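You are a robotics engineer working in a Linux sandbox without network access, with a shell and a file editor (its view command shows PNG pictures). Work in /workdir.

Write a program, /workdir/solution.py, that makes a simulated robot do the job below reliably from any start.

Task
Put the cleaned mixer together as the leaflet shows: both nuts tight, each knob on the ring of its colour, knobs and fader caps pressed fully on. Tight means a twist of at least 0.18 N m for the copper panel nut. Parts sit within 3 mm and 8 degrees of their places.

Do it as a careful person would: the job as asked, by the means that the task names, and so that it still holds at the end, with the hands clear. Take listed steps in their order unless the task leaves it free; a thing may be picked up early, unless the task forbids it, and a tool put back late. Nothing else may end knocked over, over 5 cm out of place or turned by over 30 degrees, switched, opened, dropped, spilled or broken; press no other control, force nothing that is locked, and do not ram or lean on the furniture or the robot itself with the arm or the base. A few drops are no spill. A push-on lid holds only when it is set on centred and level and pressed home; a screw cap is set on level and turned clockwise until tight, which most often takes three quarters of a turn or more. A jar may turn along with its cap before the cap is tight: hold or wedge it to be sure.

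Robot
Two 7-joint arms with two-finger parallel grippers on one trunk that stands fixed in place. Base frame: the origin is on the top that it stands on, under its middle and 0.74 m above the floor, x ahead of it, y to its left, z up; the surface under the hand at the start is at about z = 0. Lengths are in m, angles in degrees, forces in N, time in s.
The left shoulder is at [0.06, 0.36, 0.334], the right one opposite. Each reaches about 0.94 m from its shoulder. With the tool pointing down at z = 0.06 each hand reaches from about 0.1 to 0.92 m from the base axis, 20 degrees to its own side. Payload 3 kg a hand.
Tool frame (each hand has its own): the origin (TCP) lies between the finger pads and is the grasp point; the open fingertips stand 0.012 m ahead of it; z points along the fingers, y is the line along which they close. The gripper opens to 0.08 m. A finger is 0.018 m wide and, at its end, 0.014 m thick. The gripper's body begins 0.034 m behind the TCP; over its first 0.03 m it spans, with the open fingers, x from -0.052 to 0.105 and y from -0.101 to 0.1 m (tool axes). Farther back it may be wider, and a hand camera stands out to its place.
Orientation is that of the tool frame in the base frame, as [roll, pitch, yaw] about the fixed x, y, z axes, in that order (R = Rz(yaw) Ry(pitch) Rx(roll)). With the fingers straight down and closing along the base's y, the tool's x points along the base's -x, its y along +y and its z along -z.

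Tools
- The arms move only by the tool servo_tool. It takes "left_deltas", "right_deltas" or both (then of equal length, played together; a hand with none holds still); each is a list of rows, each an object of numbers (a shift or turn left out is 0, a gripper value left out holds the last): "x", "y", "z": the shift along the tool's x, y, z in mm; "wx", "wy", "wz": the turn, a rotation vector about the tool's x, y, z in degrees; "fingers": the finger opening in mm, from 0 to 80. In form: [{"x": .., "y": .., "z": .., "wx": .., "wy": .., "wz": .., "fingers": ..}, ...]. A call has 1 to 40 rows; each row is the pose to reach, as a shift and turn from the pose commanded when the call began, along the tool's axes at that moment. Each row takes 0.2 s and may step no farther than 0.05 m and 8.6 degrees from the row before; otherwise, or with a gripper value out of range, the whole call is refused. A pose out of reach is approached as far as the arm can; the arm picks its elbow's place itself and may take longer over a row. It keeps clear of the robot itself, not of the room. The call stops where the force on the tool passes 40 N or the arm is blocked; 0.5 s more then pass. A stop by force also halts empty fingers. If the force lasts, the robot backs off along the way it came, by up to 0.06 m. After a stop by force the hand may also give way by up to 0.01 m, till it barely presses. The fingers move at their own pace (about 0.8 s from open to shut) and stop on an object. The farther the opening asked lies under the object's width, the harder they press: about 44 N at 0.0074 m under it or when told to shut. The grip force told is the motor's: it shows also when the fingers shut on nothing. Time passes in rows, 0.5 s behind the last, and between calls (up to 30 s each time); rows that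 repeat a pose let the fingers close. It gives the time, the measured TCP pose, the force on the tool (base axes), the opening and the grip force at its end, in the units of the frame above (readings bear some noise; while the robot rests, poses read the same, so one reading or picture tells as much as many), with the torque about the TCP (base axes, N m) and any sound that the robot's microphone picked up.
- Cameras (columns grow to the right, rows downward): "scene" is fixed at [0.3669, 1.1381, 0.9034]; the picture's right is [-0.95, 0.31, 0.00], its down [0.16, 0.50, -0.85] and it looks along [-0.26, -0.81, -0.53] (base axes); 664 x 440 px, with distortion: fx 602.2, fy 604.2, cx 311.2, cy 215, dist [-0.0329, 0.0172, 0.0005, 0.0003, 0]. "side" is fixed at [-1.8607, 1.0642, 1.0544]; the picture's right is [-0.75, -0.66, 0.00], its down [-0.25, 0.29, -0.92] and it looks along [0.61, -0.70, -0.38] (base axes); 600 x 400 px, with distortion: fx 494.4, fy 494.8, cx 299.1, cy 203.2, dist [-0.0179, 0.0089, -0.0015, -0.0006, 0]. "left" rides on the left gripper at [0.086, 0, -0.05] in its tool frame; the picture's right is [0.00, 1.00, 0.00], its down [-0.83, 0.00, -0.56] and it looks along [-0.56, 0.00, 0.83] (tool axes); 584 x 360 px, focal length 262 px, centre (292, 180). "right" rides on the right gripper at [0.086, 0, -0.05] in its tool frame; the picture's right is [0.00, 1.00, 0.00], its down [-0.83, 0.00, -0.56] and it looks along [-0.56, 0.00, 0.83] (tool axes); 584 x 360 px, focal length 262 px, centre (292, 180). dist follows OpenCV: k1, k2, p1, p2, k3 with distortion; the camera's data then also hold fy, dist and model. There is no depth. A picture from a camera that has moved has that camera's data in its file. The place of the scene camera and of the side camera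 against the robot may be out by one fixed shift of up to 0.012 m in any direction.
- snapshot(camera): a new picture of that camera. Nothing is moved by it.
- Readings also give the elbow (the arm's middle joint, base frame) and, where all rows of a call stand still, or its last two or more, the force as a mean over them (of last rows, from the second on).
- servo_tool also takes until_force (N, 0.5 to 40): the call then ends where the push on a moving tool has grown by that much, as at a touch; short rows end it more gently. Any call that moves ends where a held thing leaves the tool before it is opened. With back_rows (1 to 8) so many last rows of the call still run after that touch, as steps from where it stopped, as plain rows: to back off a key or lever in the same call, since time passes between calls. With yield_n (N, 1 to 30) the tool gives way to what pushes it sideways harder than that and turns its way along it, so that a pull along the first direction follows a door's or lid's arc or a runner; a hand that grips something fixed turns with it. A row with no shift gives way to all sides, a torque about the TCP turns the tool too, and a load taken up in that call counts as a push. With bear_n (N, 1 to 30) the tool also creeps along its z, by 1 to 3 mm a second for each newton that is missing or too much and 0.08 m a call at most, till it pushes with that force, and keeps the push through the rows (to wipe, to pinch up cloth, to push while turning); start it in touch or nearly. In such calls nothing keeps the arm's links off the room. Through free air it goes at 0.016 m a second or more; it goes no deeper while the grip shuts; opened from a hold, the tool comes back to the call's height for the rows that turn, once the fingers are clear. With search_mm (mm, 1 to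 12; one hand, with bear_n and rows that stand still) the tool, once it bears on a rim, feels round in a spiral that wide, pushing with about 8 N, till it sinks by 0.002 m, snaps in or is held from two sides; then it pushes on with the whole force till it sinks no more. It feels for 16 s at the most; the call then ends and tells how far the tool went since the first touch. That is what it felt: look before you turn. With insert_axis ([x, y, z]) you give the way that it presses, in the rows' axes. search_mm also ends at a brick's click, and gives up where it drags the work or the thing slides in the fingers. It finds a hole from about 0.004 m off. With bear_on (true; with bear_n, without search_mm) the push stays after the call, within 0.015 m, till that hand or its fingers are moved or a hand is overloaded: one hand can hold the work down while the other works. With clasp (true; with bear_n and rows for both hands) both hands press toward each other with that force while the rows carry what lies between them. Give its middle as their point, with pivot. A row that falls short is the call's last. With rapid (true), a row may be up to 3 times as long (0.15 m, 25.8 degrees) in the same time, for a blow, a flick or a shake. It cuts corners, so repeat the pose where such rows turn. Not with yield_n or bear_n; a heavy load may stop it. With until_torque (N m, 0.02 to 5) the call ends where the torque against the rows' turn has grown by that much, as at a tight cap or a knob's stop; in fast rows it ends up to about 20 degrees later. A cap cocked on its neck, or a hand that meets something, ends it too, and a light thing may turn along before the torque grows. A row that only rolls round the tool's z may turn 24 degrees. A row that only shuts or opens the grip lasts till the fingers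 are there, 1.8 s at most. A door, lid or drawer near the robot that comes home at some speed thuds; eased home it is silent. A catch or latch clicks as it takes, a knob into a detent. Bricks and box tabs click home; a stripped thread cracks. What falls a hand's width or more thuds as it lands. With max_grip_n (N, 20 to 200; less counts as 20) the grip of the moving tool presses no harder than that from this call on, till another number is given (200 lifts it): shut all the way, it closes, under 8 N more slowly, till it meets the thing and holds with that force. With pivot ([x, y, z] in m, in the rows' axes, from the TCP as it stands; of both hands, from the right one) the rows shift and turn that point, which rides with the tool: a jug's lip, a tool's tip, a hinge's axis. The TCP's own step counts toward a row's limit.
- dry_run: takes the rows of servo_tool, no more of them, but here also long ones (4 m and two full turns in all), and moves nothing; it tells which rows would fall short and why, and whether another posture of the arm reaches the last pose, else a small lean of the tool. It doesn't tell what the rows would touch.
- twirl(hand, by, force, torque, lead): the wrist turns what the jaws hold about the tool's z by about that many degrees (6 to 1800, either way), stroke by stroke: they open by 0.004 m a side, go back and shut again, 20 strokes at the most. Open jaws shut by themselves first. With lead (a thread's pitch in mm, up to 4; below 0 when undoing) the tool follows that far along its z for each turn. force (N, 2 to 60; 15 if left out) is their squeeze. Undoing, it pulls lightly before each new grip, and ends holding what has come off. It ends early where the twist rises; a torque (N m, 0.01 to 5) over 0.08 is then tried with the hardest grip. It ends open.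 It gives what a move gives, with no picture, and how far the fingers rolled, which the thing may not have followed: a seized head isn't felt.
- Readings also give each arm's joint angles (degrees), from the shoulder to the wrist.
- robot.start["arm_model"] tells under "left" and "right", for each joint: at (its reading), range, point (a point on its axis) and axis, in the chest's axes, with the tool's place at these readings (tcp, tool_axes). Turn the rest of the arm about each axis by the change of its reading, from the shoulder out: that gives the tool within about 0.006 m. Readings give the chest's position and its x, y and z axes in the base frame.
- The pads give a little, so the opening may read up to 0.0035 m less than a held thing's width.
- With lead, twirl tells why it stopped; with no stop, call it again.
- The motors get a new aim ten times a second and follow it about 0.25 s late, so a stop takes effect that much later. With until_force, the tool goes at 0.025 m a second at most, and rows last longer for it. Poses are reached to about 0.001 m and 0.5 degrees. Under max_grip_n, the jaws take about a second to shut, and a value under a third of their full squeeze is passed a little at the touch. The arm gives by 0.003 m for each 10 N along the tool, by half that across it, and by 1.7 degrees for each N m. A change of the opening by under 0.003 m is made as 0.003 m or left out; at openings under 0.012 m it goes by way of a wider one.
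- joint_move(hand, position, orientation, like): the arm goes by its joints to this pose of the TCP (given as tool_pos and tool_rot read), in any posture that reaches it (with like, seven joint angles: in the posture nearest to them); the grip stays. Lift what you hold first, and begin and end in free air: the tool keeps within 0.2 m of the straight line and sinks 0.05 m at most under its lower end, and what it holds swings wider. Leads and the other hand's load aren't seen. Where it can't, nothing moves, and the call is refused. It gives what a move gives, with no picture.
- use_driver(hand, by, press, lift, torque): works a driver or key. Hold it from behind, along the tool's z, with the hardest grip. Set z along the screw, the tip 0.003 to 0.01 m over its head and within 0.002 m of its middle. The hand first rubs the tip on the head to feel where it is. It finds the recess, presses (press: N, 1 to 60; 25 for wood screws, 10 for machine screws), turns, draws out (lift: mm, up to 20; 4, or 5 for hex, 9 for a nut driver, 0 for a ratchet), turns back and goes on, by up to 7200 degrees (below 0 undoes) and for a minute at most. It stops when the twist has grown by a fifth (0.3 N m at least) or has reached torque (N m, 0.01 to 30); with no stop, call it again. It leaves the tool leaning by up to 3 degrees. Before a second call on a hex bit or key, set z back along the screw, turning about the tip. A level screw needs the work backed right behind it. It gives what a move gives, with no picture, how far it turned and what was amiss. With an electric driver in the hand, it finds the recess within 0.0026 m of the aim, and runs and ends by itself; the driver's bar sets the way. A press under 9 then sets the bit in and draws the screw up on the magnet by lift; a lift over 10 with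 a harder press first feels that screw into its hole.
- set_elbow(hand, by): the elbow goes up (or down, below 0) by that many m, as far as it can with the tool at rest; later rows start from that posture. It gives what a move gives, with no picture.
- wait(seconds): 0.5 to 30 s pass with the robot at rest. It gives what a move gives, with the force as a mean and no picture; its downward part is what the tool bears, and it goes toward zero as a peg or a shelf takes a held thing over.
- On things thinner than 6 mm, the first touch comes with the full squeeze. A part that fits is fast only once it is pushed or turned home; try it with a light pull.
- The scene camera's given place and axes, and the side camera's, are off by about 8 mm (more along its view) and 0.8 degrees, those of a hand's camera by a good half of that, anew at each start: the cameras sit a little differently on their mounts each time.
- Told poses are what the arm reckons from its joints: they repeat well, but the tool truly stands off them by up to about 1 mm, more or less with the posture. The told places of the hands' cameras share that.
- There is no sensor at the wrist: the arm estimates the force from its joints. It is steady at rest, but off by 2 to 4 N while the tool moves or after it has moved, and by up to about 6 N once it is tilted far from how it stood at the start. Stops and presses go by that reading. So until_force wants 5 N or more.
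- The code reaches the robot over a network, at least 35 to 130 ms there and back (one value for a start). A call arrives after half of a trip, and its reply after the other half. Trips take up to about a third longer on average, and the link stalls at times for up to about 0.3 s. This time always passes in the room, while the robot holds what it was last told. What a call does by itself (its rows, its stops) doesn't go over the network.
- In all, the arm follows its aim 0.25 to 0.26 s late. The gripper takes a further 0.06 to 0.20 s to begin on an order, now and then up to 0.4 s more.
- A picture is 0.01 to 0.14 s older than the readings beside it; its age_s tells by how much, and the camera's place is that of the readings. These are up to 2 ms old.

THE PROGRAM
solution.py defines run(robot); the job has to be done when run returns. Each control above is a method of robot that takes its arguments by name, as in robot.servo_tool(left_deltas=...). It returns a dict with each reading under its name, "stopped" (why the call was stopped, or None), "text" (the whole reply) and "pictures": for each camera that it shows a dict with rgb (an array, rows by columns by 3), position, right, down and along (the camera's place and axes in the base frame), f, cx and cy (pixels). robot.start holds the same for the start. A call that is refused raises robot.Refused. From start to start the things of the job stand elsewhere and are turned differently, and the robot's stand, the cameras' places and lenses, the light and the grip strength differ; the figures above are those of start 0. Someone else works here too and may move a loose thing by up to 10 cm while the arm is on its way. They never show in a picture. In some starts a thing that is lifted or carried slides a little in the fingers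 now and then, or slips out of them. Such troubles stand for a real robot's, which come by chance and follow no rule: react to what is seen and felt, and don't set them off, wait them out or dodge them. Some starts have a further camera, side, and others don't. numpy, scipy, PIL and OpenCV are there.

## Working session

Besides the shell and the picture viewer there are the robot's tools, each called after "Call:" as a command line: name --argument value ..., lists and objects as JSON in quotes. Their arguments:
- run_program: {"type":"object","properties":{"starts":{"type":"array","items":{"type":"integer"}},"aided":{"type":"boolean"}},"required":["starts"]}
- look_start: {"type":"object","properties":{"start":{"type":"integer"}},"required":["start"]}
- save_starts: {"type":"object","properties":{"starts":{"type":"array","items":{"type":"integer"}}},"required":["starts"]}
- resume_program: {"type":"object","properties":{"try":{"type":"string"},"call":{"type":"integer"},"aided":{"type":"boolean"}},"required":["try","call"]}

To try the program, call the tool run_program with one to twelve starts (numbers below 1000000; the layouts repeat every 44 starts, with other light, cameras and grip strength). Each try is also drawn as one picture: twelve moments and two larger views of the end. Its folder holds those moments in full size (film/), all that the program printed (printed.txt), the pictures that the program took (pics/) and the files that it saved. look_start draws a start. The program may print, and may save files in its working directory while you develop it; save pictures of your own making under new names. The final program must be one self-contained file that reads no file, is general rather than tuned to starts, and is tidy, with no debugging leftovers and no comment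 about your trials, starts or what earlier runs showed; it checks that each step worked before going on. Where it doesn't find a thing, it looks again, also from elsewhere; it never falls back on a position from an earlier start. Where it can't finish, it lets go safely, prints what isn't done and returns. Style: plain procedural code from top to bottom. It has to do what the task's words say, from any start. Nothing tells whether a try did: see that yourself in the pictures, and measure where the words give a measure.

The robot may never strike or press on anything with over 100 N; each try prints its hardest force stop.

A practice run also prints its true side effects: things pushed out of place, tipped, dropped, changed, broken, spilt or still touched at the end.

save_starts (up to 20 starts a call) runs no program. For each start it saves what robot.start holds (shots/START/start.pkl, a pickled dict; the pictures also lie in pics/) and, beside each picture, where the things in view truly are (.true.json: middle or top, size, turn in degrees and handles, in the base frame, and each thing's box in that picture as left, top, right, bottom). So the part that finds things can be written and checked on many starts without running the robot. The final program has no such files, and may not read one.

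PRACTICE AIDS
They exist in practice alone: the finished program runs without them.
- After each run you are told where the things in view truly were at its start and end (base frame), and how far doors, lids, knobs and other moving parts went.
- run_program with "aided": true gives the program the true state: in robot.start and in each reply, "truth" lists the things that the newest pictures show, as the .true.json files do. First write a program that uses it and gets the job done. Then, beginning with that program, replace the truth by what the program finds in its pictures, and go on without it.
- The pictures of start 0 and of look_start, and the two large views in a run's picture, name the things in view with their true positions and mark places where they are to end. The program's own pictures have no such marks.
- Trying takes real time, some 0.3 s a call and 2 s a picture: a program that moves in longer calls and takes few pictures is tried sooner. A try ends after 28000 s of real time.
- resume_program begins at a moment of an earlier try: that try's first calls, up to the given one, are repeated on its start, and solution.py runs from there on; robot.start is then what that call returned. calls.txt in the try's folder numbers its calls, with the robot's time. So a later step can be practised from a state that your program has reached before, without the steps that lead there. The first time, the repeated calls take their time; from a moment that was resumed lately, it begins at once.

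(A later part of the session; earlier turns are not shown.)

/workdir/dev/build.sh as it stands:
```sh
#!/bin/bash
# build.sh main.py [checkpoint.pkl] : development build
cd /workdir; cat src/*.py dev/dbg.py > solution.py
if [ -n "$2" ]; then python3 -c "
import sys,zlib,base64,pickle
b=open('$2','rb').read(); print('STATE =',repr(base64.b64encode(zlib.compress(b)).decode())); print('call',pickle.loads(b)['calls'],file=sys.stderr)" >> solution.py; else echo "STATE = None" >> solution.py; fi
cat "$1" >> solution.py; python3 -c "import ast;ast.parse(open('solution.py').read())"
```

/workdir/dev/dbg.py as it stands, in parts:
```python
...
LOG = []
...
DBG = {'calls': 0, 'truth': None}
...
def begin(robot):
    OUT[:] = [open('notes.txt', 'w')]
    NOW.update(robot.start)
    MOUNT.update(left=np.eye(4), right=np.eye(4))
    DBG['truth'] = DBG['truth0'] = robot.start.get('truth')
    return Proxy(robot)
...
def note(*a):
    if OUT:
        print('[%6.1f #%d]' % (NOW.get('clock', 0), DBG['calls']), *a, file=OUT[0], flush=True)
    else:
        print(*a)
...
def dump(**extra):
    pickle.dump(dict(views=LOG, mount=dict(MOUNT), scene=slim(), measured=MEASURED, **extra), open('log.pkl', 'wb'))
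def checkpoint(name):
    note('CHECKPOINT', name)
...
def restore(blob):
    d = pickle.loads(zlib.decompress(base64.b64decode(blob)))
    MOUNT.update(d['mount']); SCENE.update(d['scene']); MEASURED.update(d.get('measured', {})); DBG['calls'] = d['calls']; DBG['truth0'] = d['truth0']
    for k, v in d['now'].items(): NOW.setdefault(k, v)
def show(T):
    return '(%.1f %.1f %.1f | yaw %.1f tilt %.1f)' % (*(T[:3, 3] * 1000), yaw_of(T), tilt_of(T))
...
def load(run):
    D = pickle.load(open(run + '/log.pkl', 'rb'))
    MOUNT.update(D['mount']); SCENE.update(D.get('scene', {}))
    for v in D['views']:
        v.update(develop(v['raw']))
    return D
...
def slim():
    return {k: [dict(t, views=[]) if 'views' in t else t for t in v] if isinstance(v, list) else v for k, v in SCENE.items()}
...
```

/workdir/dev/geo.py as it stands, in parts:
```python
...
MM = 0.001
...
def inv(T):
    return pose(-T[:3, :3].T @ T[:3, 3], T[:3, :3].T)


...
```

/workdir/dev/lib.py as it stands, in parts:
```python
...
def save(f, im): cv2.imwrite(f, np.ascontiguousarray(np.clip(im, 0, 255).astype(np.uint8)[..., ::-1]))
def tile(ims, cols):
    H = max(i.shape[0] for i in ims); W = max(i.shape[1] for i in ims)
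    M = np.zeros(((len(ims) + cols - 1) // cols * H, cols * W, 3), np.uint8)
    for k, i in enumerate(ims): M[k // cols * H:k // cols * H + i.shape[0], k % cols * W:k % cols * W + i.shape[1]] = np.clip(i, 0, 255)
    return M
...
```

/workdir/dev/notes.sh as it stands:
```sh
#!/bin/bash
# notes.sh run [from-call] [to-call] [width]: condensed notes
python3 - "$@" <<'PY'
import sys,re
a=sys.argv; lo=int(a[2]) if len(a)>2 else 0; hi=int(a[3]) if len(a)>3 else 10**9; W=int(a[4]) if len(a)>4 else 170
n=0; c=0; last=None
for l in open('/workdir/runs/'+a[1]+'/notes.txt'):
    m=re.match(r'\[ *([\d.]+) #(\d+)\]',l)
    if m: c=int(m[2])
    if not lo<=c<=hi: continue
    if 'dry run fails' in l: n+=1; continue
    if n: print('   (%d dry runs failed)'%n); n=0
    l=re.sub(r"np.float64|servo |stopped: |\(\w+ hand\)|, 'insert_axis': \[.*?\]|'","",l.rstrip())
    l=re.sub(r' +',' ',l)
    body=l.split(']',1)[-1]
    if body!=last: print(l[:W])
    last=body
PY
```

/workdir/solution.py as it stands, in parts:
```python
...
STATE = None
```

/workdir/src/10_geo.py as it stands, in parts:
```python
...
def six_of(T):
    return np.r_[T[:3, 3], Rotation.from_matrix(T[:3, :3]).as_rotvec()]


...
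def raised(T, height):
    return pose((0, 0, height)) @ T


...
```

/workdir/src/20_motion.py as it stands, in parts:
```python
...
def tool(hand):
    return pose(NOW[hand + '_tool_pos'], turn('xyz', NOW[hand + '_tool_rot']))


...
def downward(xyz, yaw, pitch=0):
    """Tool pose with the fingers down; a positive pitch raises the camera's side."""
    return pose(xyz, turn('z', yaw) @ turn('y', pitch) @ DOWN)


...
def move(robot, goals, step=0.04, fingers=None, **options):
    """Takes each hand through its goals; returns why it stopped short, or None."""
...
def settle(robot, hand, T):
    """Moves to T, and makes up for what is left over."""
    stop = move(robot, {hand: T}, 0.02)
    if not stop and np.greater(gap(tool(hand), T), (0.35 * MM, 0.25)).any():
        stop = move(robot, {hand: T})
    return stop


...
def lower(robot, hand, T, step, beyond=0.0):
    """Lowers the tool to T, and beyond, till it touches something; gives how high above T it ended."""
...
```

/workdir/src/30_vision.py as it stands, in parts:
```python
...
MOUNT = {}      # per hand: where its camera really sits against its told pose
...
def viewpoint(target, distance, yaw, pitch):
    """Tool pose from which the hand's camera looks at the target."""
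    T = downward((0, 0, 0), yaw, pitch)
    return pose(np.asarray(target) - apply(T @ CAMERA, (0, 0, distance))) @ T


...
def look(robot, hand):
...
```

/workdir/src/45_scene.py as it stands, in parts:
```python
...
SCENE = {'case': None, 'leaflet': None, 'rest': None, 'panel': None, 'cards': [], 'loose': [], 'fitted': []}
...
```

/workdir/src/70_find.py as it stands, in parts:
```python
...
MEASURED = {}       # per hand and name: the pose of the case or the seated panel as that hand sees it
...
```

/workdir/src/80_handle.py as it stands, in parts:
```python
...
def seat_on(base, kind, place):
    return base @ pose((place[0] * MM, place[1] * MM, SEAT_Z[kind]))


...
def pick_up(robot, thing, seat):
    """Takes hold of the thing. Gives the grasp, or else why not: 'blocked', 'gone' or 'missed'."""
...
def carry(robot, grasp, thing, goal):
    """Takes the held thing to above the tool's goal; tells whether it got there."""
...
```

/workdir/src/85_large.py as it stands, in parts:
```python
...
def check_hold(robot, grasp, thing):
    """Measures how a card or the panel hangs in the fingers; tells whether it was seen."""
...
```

```bash
cd /workdir && dev/notes.sh 015_start3 35 330 190 | grep -v -e "grasp " | sed 's/the force on the tool passed its limit/LIMIT/; s/(the readings are from after the stop)//; s/{until_force: 7}//; s/ M \[.*\] w/ w/; s/^\[ *[0-9.]* #/[/' | cut -c1-150 | head -100
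```

```text
[35] measured case right (415.0 -0.0 29.7 | yaw -0.1 tilt 0.1) 1.0
[35] cards []
[35] cards [(419.7 -170.0 14.0 | yaw -0.1 tilt 0.9), (397.6 -258.2 15.6 | yaw 174.8 tilt 0.8), (364.2 -374.9 14.7 | yaw 170.7 tilt 1.7)]
[35] CHECKPOINT cards
[38] inspect card (420.1 -169.8 13.8 | yaw -0.0 tilt 0.2) 0 TRUE-est [-0.1 -0.3 -0.3] tilt 0/0 dyaw 0
[42] gripped 14.3 for 14.0 27.2 off [ 0.59 0.33 -0.48]
[44] in hand [ 0.35 0.48 -0.18 0.13 -0. -0.02] 0.97 TRUE-est [-0.4 -0.5 -0.3] tilt 0/0 dyaw -0
[47] in hand [-0.21 0.15 -0.04 0.06 0.1 0.03] 0.97 TRUE-est [-0.8 -0.8 0.5] tilt 0/0 dyaw 0
[51] [right] 22  row 21 : touch pos [418.4 54.5 46.3] F [-2.0, 1.4, 0.2] w 0.0143 26.6
[51] down to 0.3
[55] seated? card (414.8 54.8 32.0 | yaw -0.0 tilt 0.1) seat (415.0 55.0 31.2 | yaw -0.1 tilt 0.1) 0.94 worst 0.9 TRUE-est [ 0.2 0.2 -0.5] tilt 0/0 dy
[58] inspect card (398.2 -258.0 13.9 | yaw 174.6 tilt 0.2) 0 TRUE-est [-0.3 -0.1 -0.4] tilt 0/0 dyaw 0
[62] gripped 14.3 for 14.0 26.8 off [-0.19 -0.05 0.6 ]
[64] in hand [-0.13 -0.36 -0.47 0.05 0.09 -0.03] 1.0 TRUE-est [-0.3 -0.7 0.5] tilt 0/0 dyaw 0
[67] in hand [ 0.22 -0.06 0.28 -0.04 -0.13 -0.03] 0.92 TRUE-est [ 0.6 0.5 -0. ] tilt 0/0 dyaw -0
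[71] [right] 22  row 21 : touch pos [418.1 0.7 47.7] F [-1.6, 1.2, 1.1] w 0.0143 27.5
[71] down to 0.6
[76] seated? card (415.4 0.9 31.8 | yaw 0.2 tilt 0.2) seat (415.0 -0.0 31.3 | yaw -0.1 tilt 0.1) 0.96 worst 1.3 TRUE-est [-0.5 0.1 -0.3] tilt 0/0 dyaw
[79] inspect card (364.1 -374.9 13.9 | yaw 170.8 tilt 0.3) 0 TRUE-est [-0.2 -0.2 -0.4] tilt 0/0 dyaw 0
[83] gripped 14.3 for 14.0 27.5 off [-0. 0.23 0.12]
[85] in hand [-0.37 -0.74 -0.12 -0.19 -0.01 -0.02] 1.0 TRUE-est [-0.2 -0.6 0.1] tilt 0/0 dyaw 0
[86] [right] 15 {} row 7 : the held thing left the tool pos [ 395.4 -302.7 71.3] F [-1.3, 1.4, 2.0] w 0.0 20.9
[86] travel stopped right row 7 : the held thing left the tool (395.4 -302.7 71.3 | yaw -146.2 tilt 179.4) goal (418.2 -54.4 71.4 | yaw -0.0 tilt 179.
[87] wait {seconds: 0.5} None pos [358.8 620.3 278.9] F [0.7, 1.0, 1.4] w 0.08 q [-19.8, -24.0, -21.1, 150.3, -10.4, 52.9, -12.8]
[88] wait {seconds: 0.5} None pos [358.8 620.3 278.9] F [0.8, 1.0, 1.3] w 0.08 q [-19.8, -24.0, -21.1, 150.3, -10.4, 52.9, -12.8]
[92] cards [(396.3 -326.6 14.6 | yaw -160.7 tilt 0.7)]
[95] inspect card (396.4 -326.3 13.8 | yaw -160.7 tilt 0.2) 0 TRUE-est [-0.4 -0.8 -0.3] tilt 0/0 dyaw -0
[99] gripped 14.3 for 14.0 27.0 off [-0.43 0.14 -0.17]
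[101] in hand [-0.25 -0.52 0.34 0.01 -0.09 -0.2 ] 1.0 TRUE-est [ 0. -0.3 -0. ] tilt 0/0 dyaw -0
[104] in hand [ 0.16 0.12 -0.5 -0.02 -0.11 -0.06] 0.66 TRUE-est [0. 0.1 0.4] tilt 0/0 dyaw 0
[108] [right] 22  row 22 : touch pos [419. -54.9 46.1] F [-1.6, 0.0, 1.9] w 0.0143 26.7
[108] down to -0.2
[113] seated? card (415.9 -54.7 31.7 | yaw -0.0 tilt 0.1) seat (414.9 -55.0 31.3 | yaw -0.1 tilt 0.1) 0.97 worst 1.2 TRUE-est [ 0.1 -0.3 -0.2] tilt 0/
[113] CHECKPOINT panel
[118] inspect panel (410.6 259.8 26.4 | yaw 0.3 tilt 0.1) 0 TRUE-est [-0.6 0.2 0.1] tilt 0/0 dyaw -0
[122] gripped 8.8 for 9.0 27.4 off [0.29 0.3 0.41]
[124] in hand [ 0.22 1.3 -5.05 2.85 0.07 0.32] 0.95 TRUE-est [-0.4 0.5 -0.7] tilt 3/2 dyaw -0
[127] in hand [ 0.12 1.37 -6.39 3.13 -0.19 -0. ] 0.98 TRUE-est [-0.1 0. -0.6] tilt 3/3 dyaw -0
[131] [left] 22  row 13 : touch pos [415. 93.2 88.9] F [0.3, 0.3, -0.3] w 0.0088 26.8
[132] [left] 13  row 3 : touch pos [415. 92.9 89.2] F [1.0, 0.4, 0.0] w 0.0088 27.1
[132] down to 9.1
[133] [left] 3 {bear_n: 6, search_mm: 4} row 3 : it sank and bears again, or is held from two sides pos [414.6 94.1 81.7] F [2.2, 2.5, -0.9] w 0.0088 
[133] text: the left tool went since the first touch: [-0.0006, 0.0011, -0.0066]
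[137] seated? panel (417.0 -1.0 54.2 | yaw 1.5 tilt 7.3) seat (414.8 0.2 54.0 | yaw 0.2 tilt 0.1) 0.49 worst 12.6 TRUE-est [ 0. 3.8 13.4] tilt 7/7 dya
[142] inspect panel (417.4 -1.2 67.7 | yaw 1.5 tilt 7.2) 0 TRUE-est [-0.4 0.5 -0.1] tilt 7/7 dyaw -0
[146] gripped 8.8 for 9.0 27.4 off [-0.15 -0.38 -0.01]
[148] in hand [-0.24 1.19 -3.61 2.34 0.01 0.1 ] 0.96 TRUE-est [-0.3 0.4 -0.3] tilt 4/4 dyaw -0
[150] in hand [ 0.15 0.36 -0.96 0.44 -0.01 0.05] 0.97 TRUE-est [-0.6 -0.3 -0.7] tilt 0/0 dyaw 0
[154] [left] 22  row 12 : touch pos [415.1 92.4 87.5] F [2.4, 2.4, 1.0] w 0.0088 27.1
[155] [left] 14  row 4 : touch pos [415.1 92.2 86.9] F [2.0, 2.3, 1.1] w 0.0088 26.5
[155] down to 8.9
[156] [left] 3 {bear_n: 6, search_mm: 4} row 3 : it sank and bears again, or is held from two sides pos [414.1 93.4 80.4] F [3.4, 0.6, 1.6] w 0.0088 2
[156] text: the left tool went since the first touch: [-0.0011, 0.001, -0.006]
[158] in hand [-0.13 -0.56 0.82 -0.46 -0.33 0.01] 0.97 TRUE-est [-0.4 0.1 -0.3] tilt 4/3 dyaw -0
[160] in hand [ 0.11 0.46 -0.5 0.32 0.05 -0.1 ] 0.97 TRUE-est [ 0.3 0.1 -0.5] tilt 0/0 dyaw -0
[164] [left] 21  row 13 : touch pos [415.2 92.7 86.1] F [1.8, 1.6, -1.6] w 0.0088 27.0
[165] [left] 13  row 4 : touch pos [415. 92.7 86.1] F [2.9, 1.7, 0.7] w 0.0088 27.0
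[165] down to 8.2
[166] [left] 3 {bear_n: 6, search_mm: 4} row 3 : it sank and bears again, or is held from two sides pos [415.7 95.7 79.9] F [1.9, 0.5, 0.7] w 0.0088 2
[166] text: the left tool went since the first touch: [0.0004, 0.0032, -0.0056]
[170] seated? panel (415.9 1.3 67.2 | yaw 0.4 tilt 6.8) seat (414.8 0.2 54.0 | yaw 0.2 tilt 0.1) 0.97 worst 24.6 TRUE-est [ 0.2 0.1 -0.6] tilt 7/6 dya
[175] inspect panel (416.2 1.2 67.3 | yaw 0.4 tilt 6.8) 0 TRUE-est [-0.2 0.2 -0.7] tilt 7/6 dyaw -0
[179] gripped 8.8 for 9.0 26.8 off [-0.48 -0.55 -0.29]
[181] in hand [ 0.13 1.12 -5.15 2.98 0.57 0.17] 0.98 TRUE-est [-0.2 0.2 -0.1] tilt 4/4 dyaw -1
[183] in hand [-0.19 0.01 -0.78 0.49 -0.07 0.07] 0.95 TRUE-est [-0.1 0.5 -0. ] tilt 0/0 dyaw -0
[186] [left] 22  row 12 : touch pos [414.1 93.1 86.6] F [1.8, 2.6, 1.9] w 0.0088 27.3
[187] [left] 13  row 6 : touch pos [413.8 93.1 85.1] F [1.9, -1.2, 2.3] w 0.0088 26.7
[188] [left] 12  row 5 : touch pos [413.9 93.3 84.7] F [2.3, 1.8, 1.1] w 0.0088 26.7
[188] down to 6.6
[189] [left] 3 {bear_n: 6, search_mm: 4} row 3 : it sank and bears again, or is held from two sides pos [413.4 95.6 80.2] F [2.1, 0.9, 1.7] w 0.0088 2
[189] text: the left tool went since the first touch: [-0.0012, 0.0025, -0.0042]
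[191] in hand [ 0.43 0. 1.37 -0.7 -0.41 0.05] 0.98 TRUE-est [-0.5 -0. -0.2] tilt 2/1 dyaw -0
[193] in hand [ 0.05 0.09 -0.35 0.28 -0.11 -0.02] 0.96 TRUE-est [ 0.3 0.4 -0.8] tilt 1/0 dyaw -0
[197] [left] 21  row 14 : touch pos [413.5 93.3 85.5] F [1.6, 1.2, -0.9] w 0.0088 27.0
[198] [left] 12  row 2 : touch pos [414. 93.2 85.7] F [1.7, 0.4, -0.6] w 0.0088 27.1
[198] down to 8.0
[199] [left] 3 {bear_n: 6, search_mm: 4} row 3 : it sank and bears again, or is held from two sides pos [413.2 95.2 80. ] F [1.6, 1.0, 1.0] w 0.0088 2
[199] text: the left tool went since the first touch: [-0.0007, 0.0019, -0.005]
[201] in hand [ 0.08 -0.3 0.86 -0.46 -0.32 0.05] 0.98 TRUE-est [-0.1 0.5 -0. ] tilt 1/1 dyaw 0
[203] in hand [ 0.11 0.55 -0.5 0.23 0.06 -0.04] 0.97 TRUE-est [-0.5 -0.5 -0.4] tilt 0/0 dyaw -0
[207] [left] 22  row 12 : touch pos [415.4 93.2 87.3] F [1.9, 2.4, 0.0] w 0.0088 27.1
[208] [left] 14  row 4 : touch pos [414.9 93.2 86.4] F [2.1, 0.7, 2.3] w 0.0088 26.9
[208] down to 8.6
[209] [left] 3 {bear_n: 6, search_mm: 4} row 3 : it sank and bears again, or is held from two sides pos [414.8 96.1 79.8] F [1.0, 2.9, -0.1] w 0.0088 
[209] text: the left tool went since the first touch: [-0.0008, 0.0031, -0.0071]
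[211] in hand [-0.44 -0.24 1.39 -0.34 0.24 -0.04] 0.95 TRUE-est [ 0.4 -0.5 -0.4] tilt 3/2 dyaw 0
[213] in hand [ 0.08 -0.13 -0.67 0.16 -0.04 0.02] 0.98 TRUE-est [-0.3 0.3 0.1] tilt 0/0 dyaw -0
[217] [left] 21  row 15 : touch pos [413.1 91.7 84.5] F [4.0, 2.9, 0.8] w 0.0088 26.7
[218] [left] 12  row 5 : touch pos [414.2 92. 84.7] F [2.0, 0.9, -0.5] w 0.0088 26.8
[218] down to 7.4
[219] [left] 3 {bear_n: 6, search_mm: 4} row 3 : it sank and bears again, or is held from two sides pos [414.7 91.7 82.6] F [-0.7, 3.2, 1.1] w 0.0088 
[219] text: the left tool went since the first touch: [0.0001, -0.0003, -0.0016]
[221] in hand [ 1.79 -0.27 0.07 -0.1 -4.36 0.09] 0.99 TRUE-est [-0.1 0.4 -0.4] tilt 6/5 dyaw -1
[223] in hand [-0.03 0.61 -0.26 0.1 0.05 0.1 ] 0.97 TRUE-est [ 0.3 0.2 -0.4] tilt 0/0 dyaw -0
[227] [left] 21  row 11 : touch pos [415.2 91.9 87.5] F [-0.3, 1.6, 1.2] w 0.0088 27.3
[228] [left] 14  row 4 : touch pos [416. 92. 87.6] F [0.0, 1.1, 1.2] w 0.0088 27.0
[228] down to 10.0
[229] [left] 3 {bear_n: 6, search_mm: 4} row 3 : it sank and bears again, or is held from two sides pos [413.7 94.3 81.7] F [1.3, 1.7, 1.9] w 0.0088 2
[229] text: the left tool went since the first touch: [-0.0017, 0.0025, -0.0051]
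[231] in hand [ 0.57 -0.45 -0.17 -0.19 -0.97 -0.01] 0.98 TRUE-est [ 0.2 0.5 -0.5] tilt 2/1 dyaw -0
```

```bash
cd /workdir && N=$(grep 'CHECKPOINT step4' runs/015_start14/notes.txt | sed 's/.*#\([0-9]*\).*/\1/'); dev/notes.sh 015_start14 $N 2000 190 | sed 's/the force on the tool passed its limit/LIMIT/; s/(the readings are from after the stop)//; s/{until_force: 7}//; s/ M \[.*\] w/ w/; s/^\[ *[0-9.]* #/[/' | cut -c1-150 | head -50
```

```text
[496] CHECKPOINT step4
[499] grasp blue left (170 -261 17.7 yaw -105 pitch -28) move cost 247 open 28
[502] inspect blue (168.2 -264.5 9.0 | yaw -0.8 tilt 180.0) 0.71 TRUE-est [ 0.8 -0.5 0. ] tilt 180/179
[503] grasp blue left (169 -261 17.7 yaw -105 pitch -28) move cost 247 open 28
[506] gripped 15.5 for 15.7 30.7 off [ 0.75 -0.35 -0.18]
[508] set down blue (361 -243 28.5 yaw -150 pitch 52) cost 137
[514] grasp blue left (371 -237 30.1 yaw -150 pitch -28) move cost 147 open 28
[516] inspect blue False 0.26 TRUE-est [ 2.1 0.3 -0.3] tilt 88/90
[516] lost blue near [ 0.36 -0.24 0.02]
[523] found blue (365.0 -238.1 20.3 | yaw 120.6 tilt 90.0) 0.87
[523] rejected cap (364.0 -238.1 23.0 | yaw 173.8 tilt 90.0) 0.82
[523] found nut (503.2 -69.5 26.2 | yaw -9.5 tilt 0.0) 0.47
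[523] found nut (201.5 -41.8 15.2 | yaw -137.3 tilt 67.2) 0.36
[523] found nut (509.7 -61.9 14.8 | yaw 25.6 tilt 0.0) 0.33
[523] rejected nut (493.8 -491.9 12.3 | yaw 170.5 tilt 139.8) 0.27
[523] rejected nut (408.8 -411.2 11.8 | yaw 19.1 tilt 90.0) 0.2
[523] found blue (452.8 -8.7 63.6 | yaw 86.5 tilt 90.0) 0.86
[523] found nut (478.1 -97.4 67.7 | yaw -18.1 tilt 0.0) 0.67
[524] grasp blue right (453 -9 71.1 yaw 87 pitch 0) move cost 200 open 29
[526] inspect blue (452.6 -15.8 83.9 | yaw -16.4 tilt 0.0) 0.69 TRUE-est [ 0.4 15.8 -18.9] tilt 0/0
[527] grasp blue right (453 -16 91.4 yaw 90 pitch 0) straight cost 8 open 28
[530] gripped 0.0 for 15.7 24.1 off [ 0.04 -0.16 -0.35]
[533] grasp blue right (453 -16 91.4 yaw 90 pitch 0) straight cost 8 open 28
[535] inspect blue (452.8 -15.5 83.9 | yaw -24.8 tilt 0.0) 0.62 TRUE-est [ 0.2 15.5 -18.9] tilt 0/0
[536] grasp blue right (453 -16 91.4 yaw 90 pitch 0) straight cost 8 open 28
[539] gripped 0.0 for 15.8 24.2 off [0.13 0.23 0.15]
[542] grasp blue right (453 -16 91.4 yaw 90 pitch 0) straight cost 8 open 28
[544] inspect blue (453.9 -16.1 84.2 | yaw -12.2 tilt 7.3) 0.77 TRUE-est [ -0.9 16.1 -19.2] tilt 0/7
[545] grasp blue right (454 -18 91.5 yaw 105 pitch -15) move cost 114 open 28
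[548] gripped 0.0 for 15.8 24.3 off [-0.72 -0.12 0.13]
[553] grasp blue left (368 -236 28.8 yaw -149 pitch -28) move cost 147 open 28
[556] inspect blue False 0.29 TRUE-est [ 0.5 -0.8 -0.3] tilt 88/90
[556] lost blue near [ 0.36 -0.24 0.02]
[563] found blue (365.2 -237.9 20.3 | yaw 119.9 tilt 90.0) 0.89
[563] rejected cap (364.2 -238.0 23.9 | yaw 158.6 tilt 94.5) 0.77
[563] rejected nut (509.6 -63.9 16.8 | yaw 11.7 tilt 20.3) 0.35
[563] rejected nut (495.2 -488.1 10.5 | yaw 60.4 tilt 48.1) 0.32
[566] grasp blue left (368 -236 28.8 yaw -150 pitch -28) move cost 147 open 28
[569] inspect blue False 0.28 TRUE-est [ 0.6 -0.7 -0.3] tilt 88/90
[569] lost blue near [ 0.36 -0.24 0.02]
[576] found blue (365.3 -238.0 20.3 | yaw 119.7 tilt 90.0) 0.9
[576] rejected cap (364.3 -238.2 23.9 | yaw -176.6 tilt 93.5) 0.75
[576] rejected nut (494.0 -489.3 11.3 | yaw 17.4 tilt 58.3) 0.33
[579] grasp blue left (368 -236 28.8 yaw -150 pitch -28) move cost 147 open 28
[582] inspect blue False 0.27 TRUE-est [ 0.2 -0.8 -0.3] tilt 88/90
[582] lost blue near [ 0.36 -0.24 0.02]
[589] found blue (365.1 -238.0 20.3 | yaw 119.3 tilt 90.0) 0.9
[589] rejected cap (364.2 -238.1 24.0 | yaw -177.3 tilt 93.5) 0.78
[589] found nut (496.4 -489.0 13.2 | yaw -7.2 tilt 123.3) 0.35
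[589] rejected nut (409.5 -414.0 11.8 | yaw -167.3 tilt 90.0) 0.27
```

View /workdir/runs/015_start3/film.png

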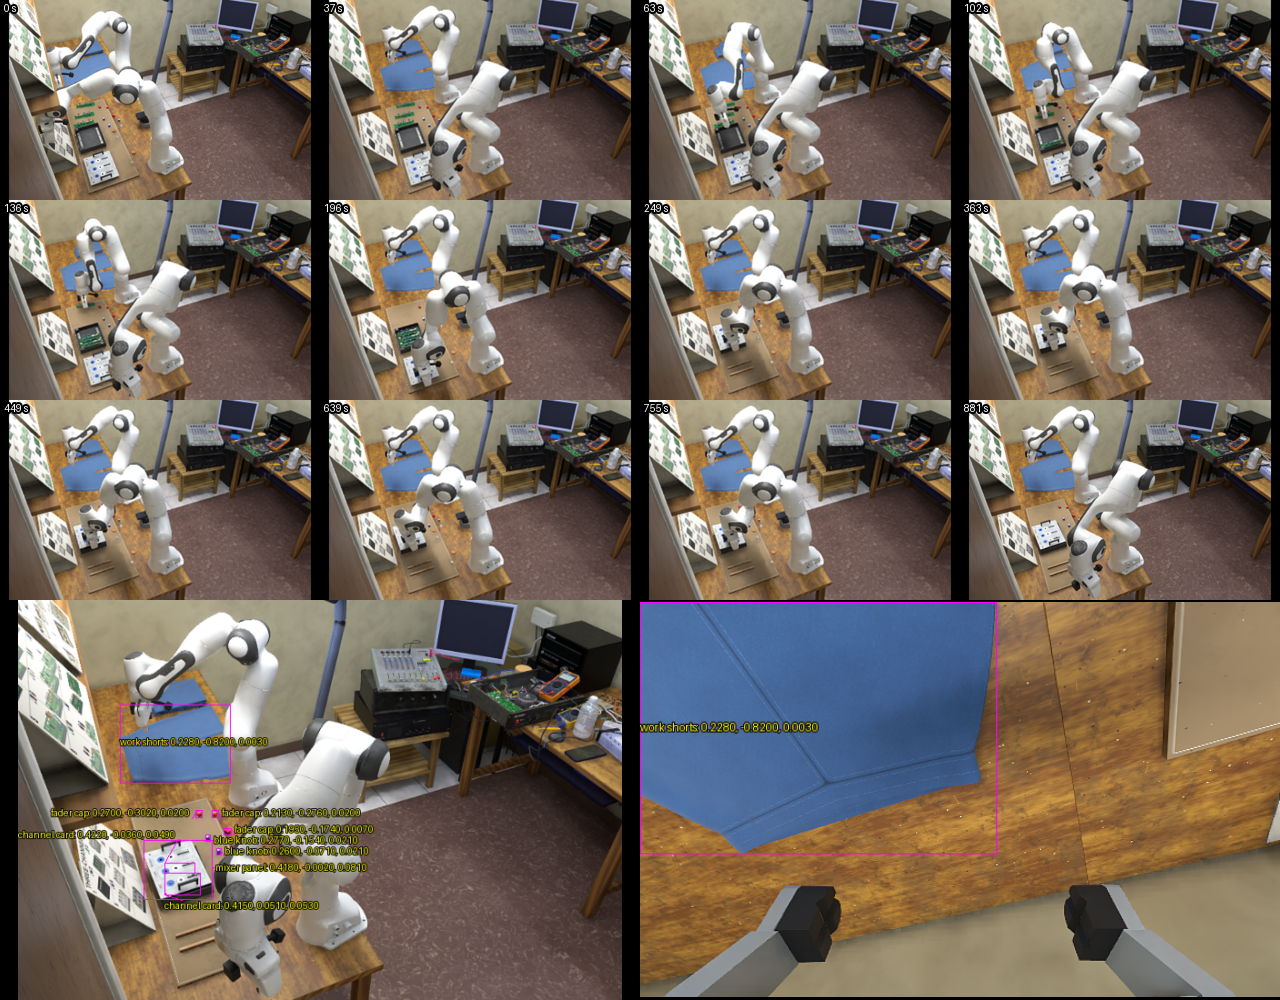

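```bash
cd /workdir && for s in 4 9 19 14 15 1 18; do echo == $s; A=$(grep 'CHECKPOINT panel' runs/015_start$s/notes.txt | sed 's/.*#\([0-9]*\).*/\1/'); B=$(grep 'CHECKPOINT survey' runs/015_start$s/notes.txt | sed 's/.*#\([0-9]*\).*/\1/'); dev/notes.sh 015_start$s $A $B 190 | grep -e 'in hand' -e 'down to' -e gripped -e 'seated? panel' -e went| sed 's/^[^]]*] //; s/TRUE-est/T/; s/ seat (.*)//' | cut -c1-100; done
```

```text
== 4
gripped 8.8 for 9.0 33.2 off [-0.85 0.58 0.06]
in hand [ 0.46 0.53 -2.19 1.15 -0.13 0.5 ] 0.96 T [-0.9 0.2 -0.6] tilt 2/1 dyaw -1
in hand [ 0.1 0.74 -1.1 0.79 0.12 -0.02] 1.0 T [-0.4 -0.5 -0.7] tilt 1/0 dyaw -0
down to 1.4
seated? panel (414.9 -0.9 54.3 | yaw 0.8 tilt 0.1) 0.89 worst 1.6 T [ 0.1 -0.1 0.2] tilt 0/0 dyaw -1
== 9
gripped 8.7 for 9.0 26.1 off [-0.34 0.03 0.42]
in hand [ 0.01 1.14 -4.31 2.49 -0.05 -0.03] 0.98 T [ 1.2 -0.3 0.4] tilt 3/2 dyaw 0
in hand [-0.08 0.2 -0.75 0.6 -0.01 -0.09] 1.0 T [ 1.4 -0. 0.5] tilt 0/0 dyaw 0
down to 0.9
seated? panel (414.7 0.0 53.3 | yaw -0.2 tilt 0.1) 0.84 worst 1.3 T [ 0.3 -0. 1.2] tilt 0/0 dyaw 0
== 19
gripped 8.9 for 9.0 34.9 off [-0.35 -0.17 -0.42]
in hand [ 0.74 0.7 -1.77 1.2 -0.01 0.52] 0.97 T [ 0.6 -0.7 -1.9] tilt 1/0 dyaw -1
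in hand [-0.05 0.33 -0.38 0.19 -0.03 0.02] 1.0 T [-0.2 -0.8 -1.6] tilt 1/0 dyaw -0
down to 1.2
seated? panel (415.6 0.6 55.2 | yaw 0.1 tilt 0.3) 0.89 worst 1.3 T [-0.6 -0.6 -0.7] tilt 0/0 dyaw -0
== 14
gripped 8.6 for 9.0 30.8 off [-0.29 0.1 0.35]
in hand [ 0.86 1.19 -3.35 2.07 -0.03 0.48] 0.97 T [-0.5 0.6 -1.6] tilt 2/2 dyaw -1
in hand [-0.33 -0.24 -0.94 0.58 0.02 -0.11] 0.99 T [ 0.3 0.2 -1.3] tilt 0/0 dyaw -1
down to 1.2
seated? panel (414.5 -0.0 55.1 | yaw 0.5 tilt 0.3) 0.89 worst 2.0 T [ 0.6 0.1 -0.6] tilt 0/0 dyaw -1
== 15
gripped 9.0 for 9.0 25.2 off [ 0.56 -0.36 -0.09]
in hand [-0.21 1.01 -3.67 2.05 -0.02 0.1 ] 0.93 T [0.7 0.1 0.8] tilt 2/2 dyaw 0
in hand [ 0.02 0.11 -0.87 0.61 0.07 -0.04] 0.98 T [-0.1 -0.6 0.3] tilt 1/0 dyaw 0
down to 0.8
seated? panel (415.4 -98.4 53.8 | yaw -0.2 tilt 0.9) 0.84 worst 2.2 T [ 0.8 -0.5 0.7] tilt 0/0 dyaw 
== 1
gripped 8.8 for 9.0 25.9 off [-0.13 0.24 0.83]
in hand [ 0.53 1.06 -3.41 2.3 -0.04 0.33] 0.94 T [-0.6 -0.8 -0.7] tilt 2/2 dyaw -1
in hand [-0.18 0.65 -1.31 0.58 -0. -0.11] 0.98 T [-0.3 -0.7 -0.2] tilt 1/0 dyaw -0
down to 1.0
seated? panel (415.6 1.0 54.1 | yaw 0.6 tilt 0.8) 0.88 worst 2.1 T [-0.4 -1. 0.4] tilt 0/0 dyaw -1
== 18
gripped 8.6 for 9.0 41.5 off [-0.33 -0.23 0.24]
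gripped 8.6 for 9.0 40.7 off [ 0.45 -0.22 0.66]
in hand [ 0.47 0.78 -1.26 0.91 -0.04 0.12] 0.96 T [ 0.6 -0.2 -0.3] tilt 1/0 dyaw -0
in hand [-0.19 -0.1 -0.64 0.18 -0.03 0.05] 0.99 T [-0. -0.9 -0.5] tilt 0/0 dyaw -0
down to 0.4
seated? panel (364.8 -49.0 55.1 | yaw -0.3 tilt 0.3) 0.87 worst 1.2 T [ 0.2 -1. -0.6] tilt 0/0 dyaw 
```

```bash
cd /workdir && python3 - <<'EOF'
s=open('dev/dbg.py').read()
s=s.replace('''    pickle.dump(dict(views=LOG, mount=dict(MOUNT), scene=slim(), measured=MEASURED, **extra), open('log.pkl', 'wb'))
''','''    pickle.dump(dict(views=LOG[:40], mount=dict(MOUNT), scene=slim(), measured=MEASURED, **extra), open('log.pkl', 'wb'))
    for k in range(40, len(LOG), 40): pickle.dump(LOG[k:k + 40], open('log_%03d.pkl' % k, 'wb'))
''')
s=s.replace('''    MOUNT.update(D['mount']); SCENE''','''    for f in sorted(glob.glob(run + '/log_*.pkl')): D['views'] += pickle.load(open(f, 'rb'))
    MOUNT.update(D['mount']); SCENE''')
open('dev/dbg.py','w').write(s)
EOF
cat > dev/t2.py <<'EOF'
def truths():
    return [(t['name'][-5:], t['centre'], t['yaw'], t['tilt']) for t in DBG['truth'] if 'card' in t['name'] or 'mixer' in t['name'] and 'leaf' not in t['name']]
def run(robot):
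    robot = begin(robot); restore(STATE)
    try:
        panel = SCENE['panel']; seat = seat_on(MEASURED['left', 'case'], 'panel', (0, 0))
        grasp = pick_up(robot, panel, seat); hand = 'left'
        move(robot, {hand: raised(tool(hand), 0.035)}, 0.008)
        check_hold(robot, grasp, panel)
        carry(robot, grasp, panel, raised(seat, 0.025) @ inv(grasp['held']))
        check_hold(robot, grasp, panel)
        move(robot, {'right': downward((0.40, -0.45, 0.25), 0, 0)})
        move(robot, {'right': viewpoint((0.42, -0.06, 0.06), 0.27, 70, -18)})
        goal = seat @ inv(grasp['held'])
        settle(robot, hand, raised(goal, 0.025))
        for h in (25, 20, 17, 15, 13, 11, 9):
            r = lower(robot, hand, raised(goal, h * MM), MM)
            g = dict(grasp); check_hold(robot, g, panel)
            note('h', h, 'r %.1f' % (r / MM), show(tool(hand) @ g['held']), six_of(inv(raised(seat, h * MM)) @ tool(hand) @ g['held']) * [1000, 1000, 1000, 57.3, 57.3, 57.3])
            if h in (25, 15, 9): look(robot, 'right'); note(truths())
    except Exception:
        note(traceback.format_exc())
    dump()
EOF
dev/build.sh dev/t2.py runs/015_start3/cp_panel.pkl
```

```text
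call 113
```

Call:
resume_program --try "015_start3" --call 113 --aided true

```text
start 3: the program ran to its end; ended at 220 s after 34 calls; force stops 0; side effects: mx panel is still touched; picture: runs/016_start3/film.png
truly, at the start (base frame, m): channel card middle [0.42, -0.17, 0.031], turned -90.0 degrees; channel card middle [0.398, -0.258, 0.031], turned 85.0 degrees; channel card middle [0.364, -0.375, 0.031], turned 81.0 degrees; mixer panel middle [0.41, 0.26, 0.04], turned -90.0 degrees; copper panel nut middle [0.242, -0.01, 0.019], turned 162.0 degrees; copper panel nut middle [0.181, 0.219, 0.007], turned 116.0 degrees; blue knob middle [0.276, -0.154, 0.021], turned 179.0 degrees; white knob middle [0.24, 0.063, 0.021], turned -166.0 degrees; fader cap middle [0.212, -0.276, 0.02], turned -29.0 degrees; blue knob middle [0.259, -0.071, 0.021], turned -74.0 degrees; white knob middle [0.221, 0.303, 0.021], turned 118.0 degrees; fader cap middle [0.269, -0.302, 0.02], turned -166.0 degrees; blue knob middle [0.174, -0.109, 0.009], turned -97.0 degrees; white knob middle [0.178, -0.047, 0.009], turned -150.0 degrees; fader cap middle [0.195, -0.174, 0.007], turned 103.0 degrees; mixer leaflet middle [0.635, -0.034, 0.133], turned -89.0 degrees
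truly, at the end (base frame, m): channel card middle [0.415, 0.055, 0.049], turned -90.0 degrees; channel card middle [0.416, -0.021, 0.053], turned -92.0 degrees; channel card middle [0.412, -0.077, 0.051], turned -81.0 degrees; mixer panel middle [0.414, 0.0, 0.086], turned -90.0 degrees; copper panel nut middle [0.242, -0.01, 0.019], turned 162.0 degrees; copper panel nut middle [0.181, 0.219, 0.007], turned 116.0 degrees; blue knob middle [0.276, -0.154, 0.021], turned 179.0 degrees; white knob middle [0.24, 0.063, 0.021], turned -166.0 degrees; blue knob middle [0.259, -0.071, 0.021], turned -74.0 degrees; white knob middle [0.221, 0.303, 0.021], turned 118.0 degrees; blue knob middle [0.174, -0.109, 0.009], turned -97.0 degrees; white knob middle [0.178, -0.047, 0.009], turned -150.0 degrees; fader cap middle [0.195, -0.174, 0.007], turned 103.0 degrees; mixer case middle [0.415, 0.0, 0.037], turned -90.0 degrees; brown job board middle [0.365, 0.0, 0.012], turned -90.0 degrees; mixer leaflet middle [0.635, -0.034, 0.133], turned -89.0 degrees
```

```bash
cd /workdir; dev/notes.sh 016_start3 0 900 260 | sed 's/TRUE-est/T/' | grep -v grasp | head -40; python3 - <<'EOF'
exec(open('/workdir/dev/lib.py').read())
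D=load('/workdir/runs/016_start3')
print([(v['call'],v['hand'][0]) for v in D['views']])
V=D['views']; R=[v for v in V if v['hand']=='right']
save('/workdir/pics/a.png',tile([V[0]['raw'],V[2]['raw'],R[0]['raw'],R[-1]['raw']],2))
EOF
```

```text
[ 191.9 #118] inspect panel (410.4 260.0 26.3 | yaw 0.3 tilt 0.1) 0 T [-0.4 0.1 0.2] tilt 0/0 dyaw -0
[ 197.6 #122] gripped 8.8 for 9.0 27.2 off [0.17 0.39 0.21]
[ 199.3 #124] in hand [ 0.49 1.11 -4.34 2.69 0.01 0.23] 0.94 T [-0.4 0.2 -0.3] tilt 3/2 dyaw -0
[ 203.1 #127] in hand [ 0.13 1.69 -7.3 3.41 -0.08 -0.07] 0.98 T [-0.1 0.6 -0.2] tilt 3/3 dyaw -0
[ 209.9 #132] in hand [-0.25 -0.36 0.27 -0.25 -0.03 0.05] 0.98 T [-0.4 0. -0.6] tilt 0/0 dyaw -0
[ 209.9 #132] h 25 r -0.1 (414.4 -0.1 79.1 | yaw 0.2 tilt 0.3) [-0.32 -0.27 0.12 -0.25 -0.13 0.03]
[ 209.9 #133] [( card, [0.415, 0.055, 0.049], -90.0, 0), ( card, [0.416, -0.021, 0.053], -92.0, 11), ( card, [0.412, -0.077, 0.051], -81.0, 17), (panel, [0.414, 0.0, 0.092], -90.0, 0), ( case, [0.415, 0.0, 0.037], -90.0, 0)]
[ 211.8 #135] in hand [-0.29 -0.51 0.69 -0.37 0.02 0.07] 0.98 T [-0.6 -0.3 0. ] tilt 1/0 dyaw -0
[ 211.8 #135] h 20 r -0.1 (414.6 0.2 74.5 | yaw 0.2 tilt 0.4) [-0.15 -0.02 0.54 -0.37 -0.08 0.05]
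[ 213.2 #137] in hand [-0.26 -0.75 2.69 -1.55 0.06 0.02] 0.98 T [-0.2 0.4 -0.4] tilt 2/1 dyaw -0
[ 213.2 #137] h 17 r 0.1 (414.2 -0.8 73.9 | yaw 0.2 tilt 1.6) [-0.53 -1. 2.9 -1.64 -0.04 -0. ]
[ 214.6 #139] in hand [ 3.82 -2.84 0.33 -4.2 -2.47 -1.99] 0.59 T [-3.5 0.8 4.2] tilt 3/4 dyaw 2
[ 214.6 #139] h 15 r 0.6 (419.0 -2.7 69.3 | yaw -1.8 tilt 4.5) [ 4.27 -2.92 0.36 -3.9 -2.17 -2.01]
[ 214.6 #140] [( card, [0.415, 0.055, 0.049], -90.0, 0), ( card, [0.416, -0.021, 0.053], -92.0, 12), ( card, [0.412, -0.077, 0.051], -81.0, 17), (panel, [0.415, -0.001, 0.087], -90.0, 3), ( case, [0.415, 0.0, 0.037], -90.0, 0)]
[ 216.3 #142] in hand [ 3.9 -2.96 1.1 -4.77 -2.78 -2.05] 0.62 T [-3.7 1.1 4. ] tilt 4/5 dyaw 2
[ 216.3 #142] h 13 r 0.2 (418.4 -3.3 68.5 | yaw -1.9 tilt 5.7) [ 3.62 -3.47 1.58 -4.97 -2.78 -2.16]
[ 217.9 #144] in hand [ 6.1 -4.89 -2.31 1.64 -2.81 1.44] 0.29 T [-5.9 4.2 9.7] tilt 5/3 dyaw -2
[ 217.9 #144] h 11 r -0.1 (414.5 0.0 65.1 | yaw 0.2 tilt 0.2) [-0.31 -0.2 0.17 -0.19 -0. -0.02]
[ 219.3 #146] in hand [ 6.7 -3.89 -2.88 -2.58 -14.73 -2.4 ] 0.3 T [-3.7 3. 11.4] tilt 5/15 dyaw 2
[ 219.3 #146] h 9 r 1.0 (414.5 0.2 64.4 | yaw 0.2 tilt 0.3) [-0.31 -0.05 1.43 -0.29 -0. -0.02]
[ 219.3 #147] [( card, [0.415, 0.055, 0.049], -90.0, 0), ( card, [0.416, -0.021, 0.053], -92.0, 12), ( card, [0.412, -0.077, 0.051], -81.0, 17), (panel, [0.414, 0.0, 0.086], -90.0, 5), ( case, [0.415, 0.0, 0.037], -90.0, 0)]
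[(118, 'l'), (124, 'l'), (127, 'l'), (132, 'l'), (133, 'r'), (135, 'l'), (137, 'l'), (139, 'l'), (140, 'r'), (142, 'l'), (144, 'l'), (146, 'l'), (147, 'r')]
```

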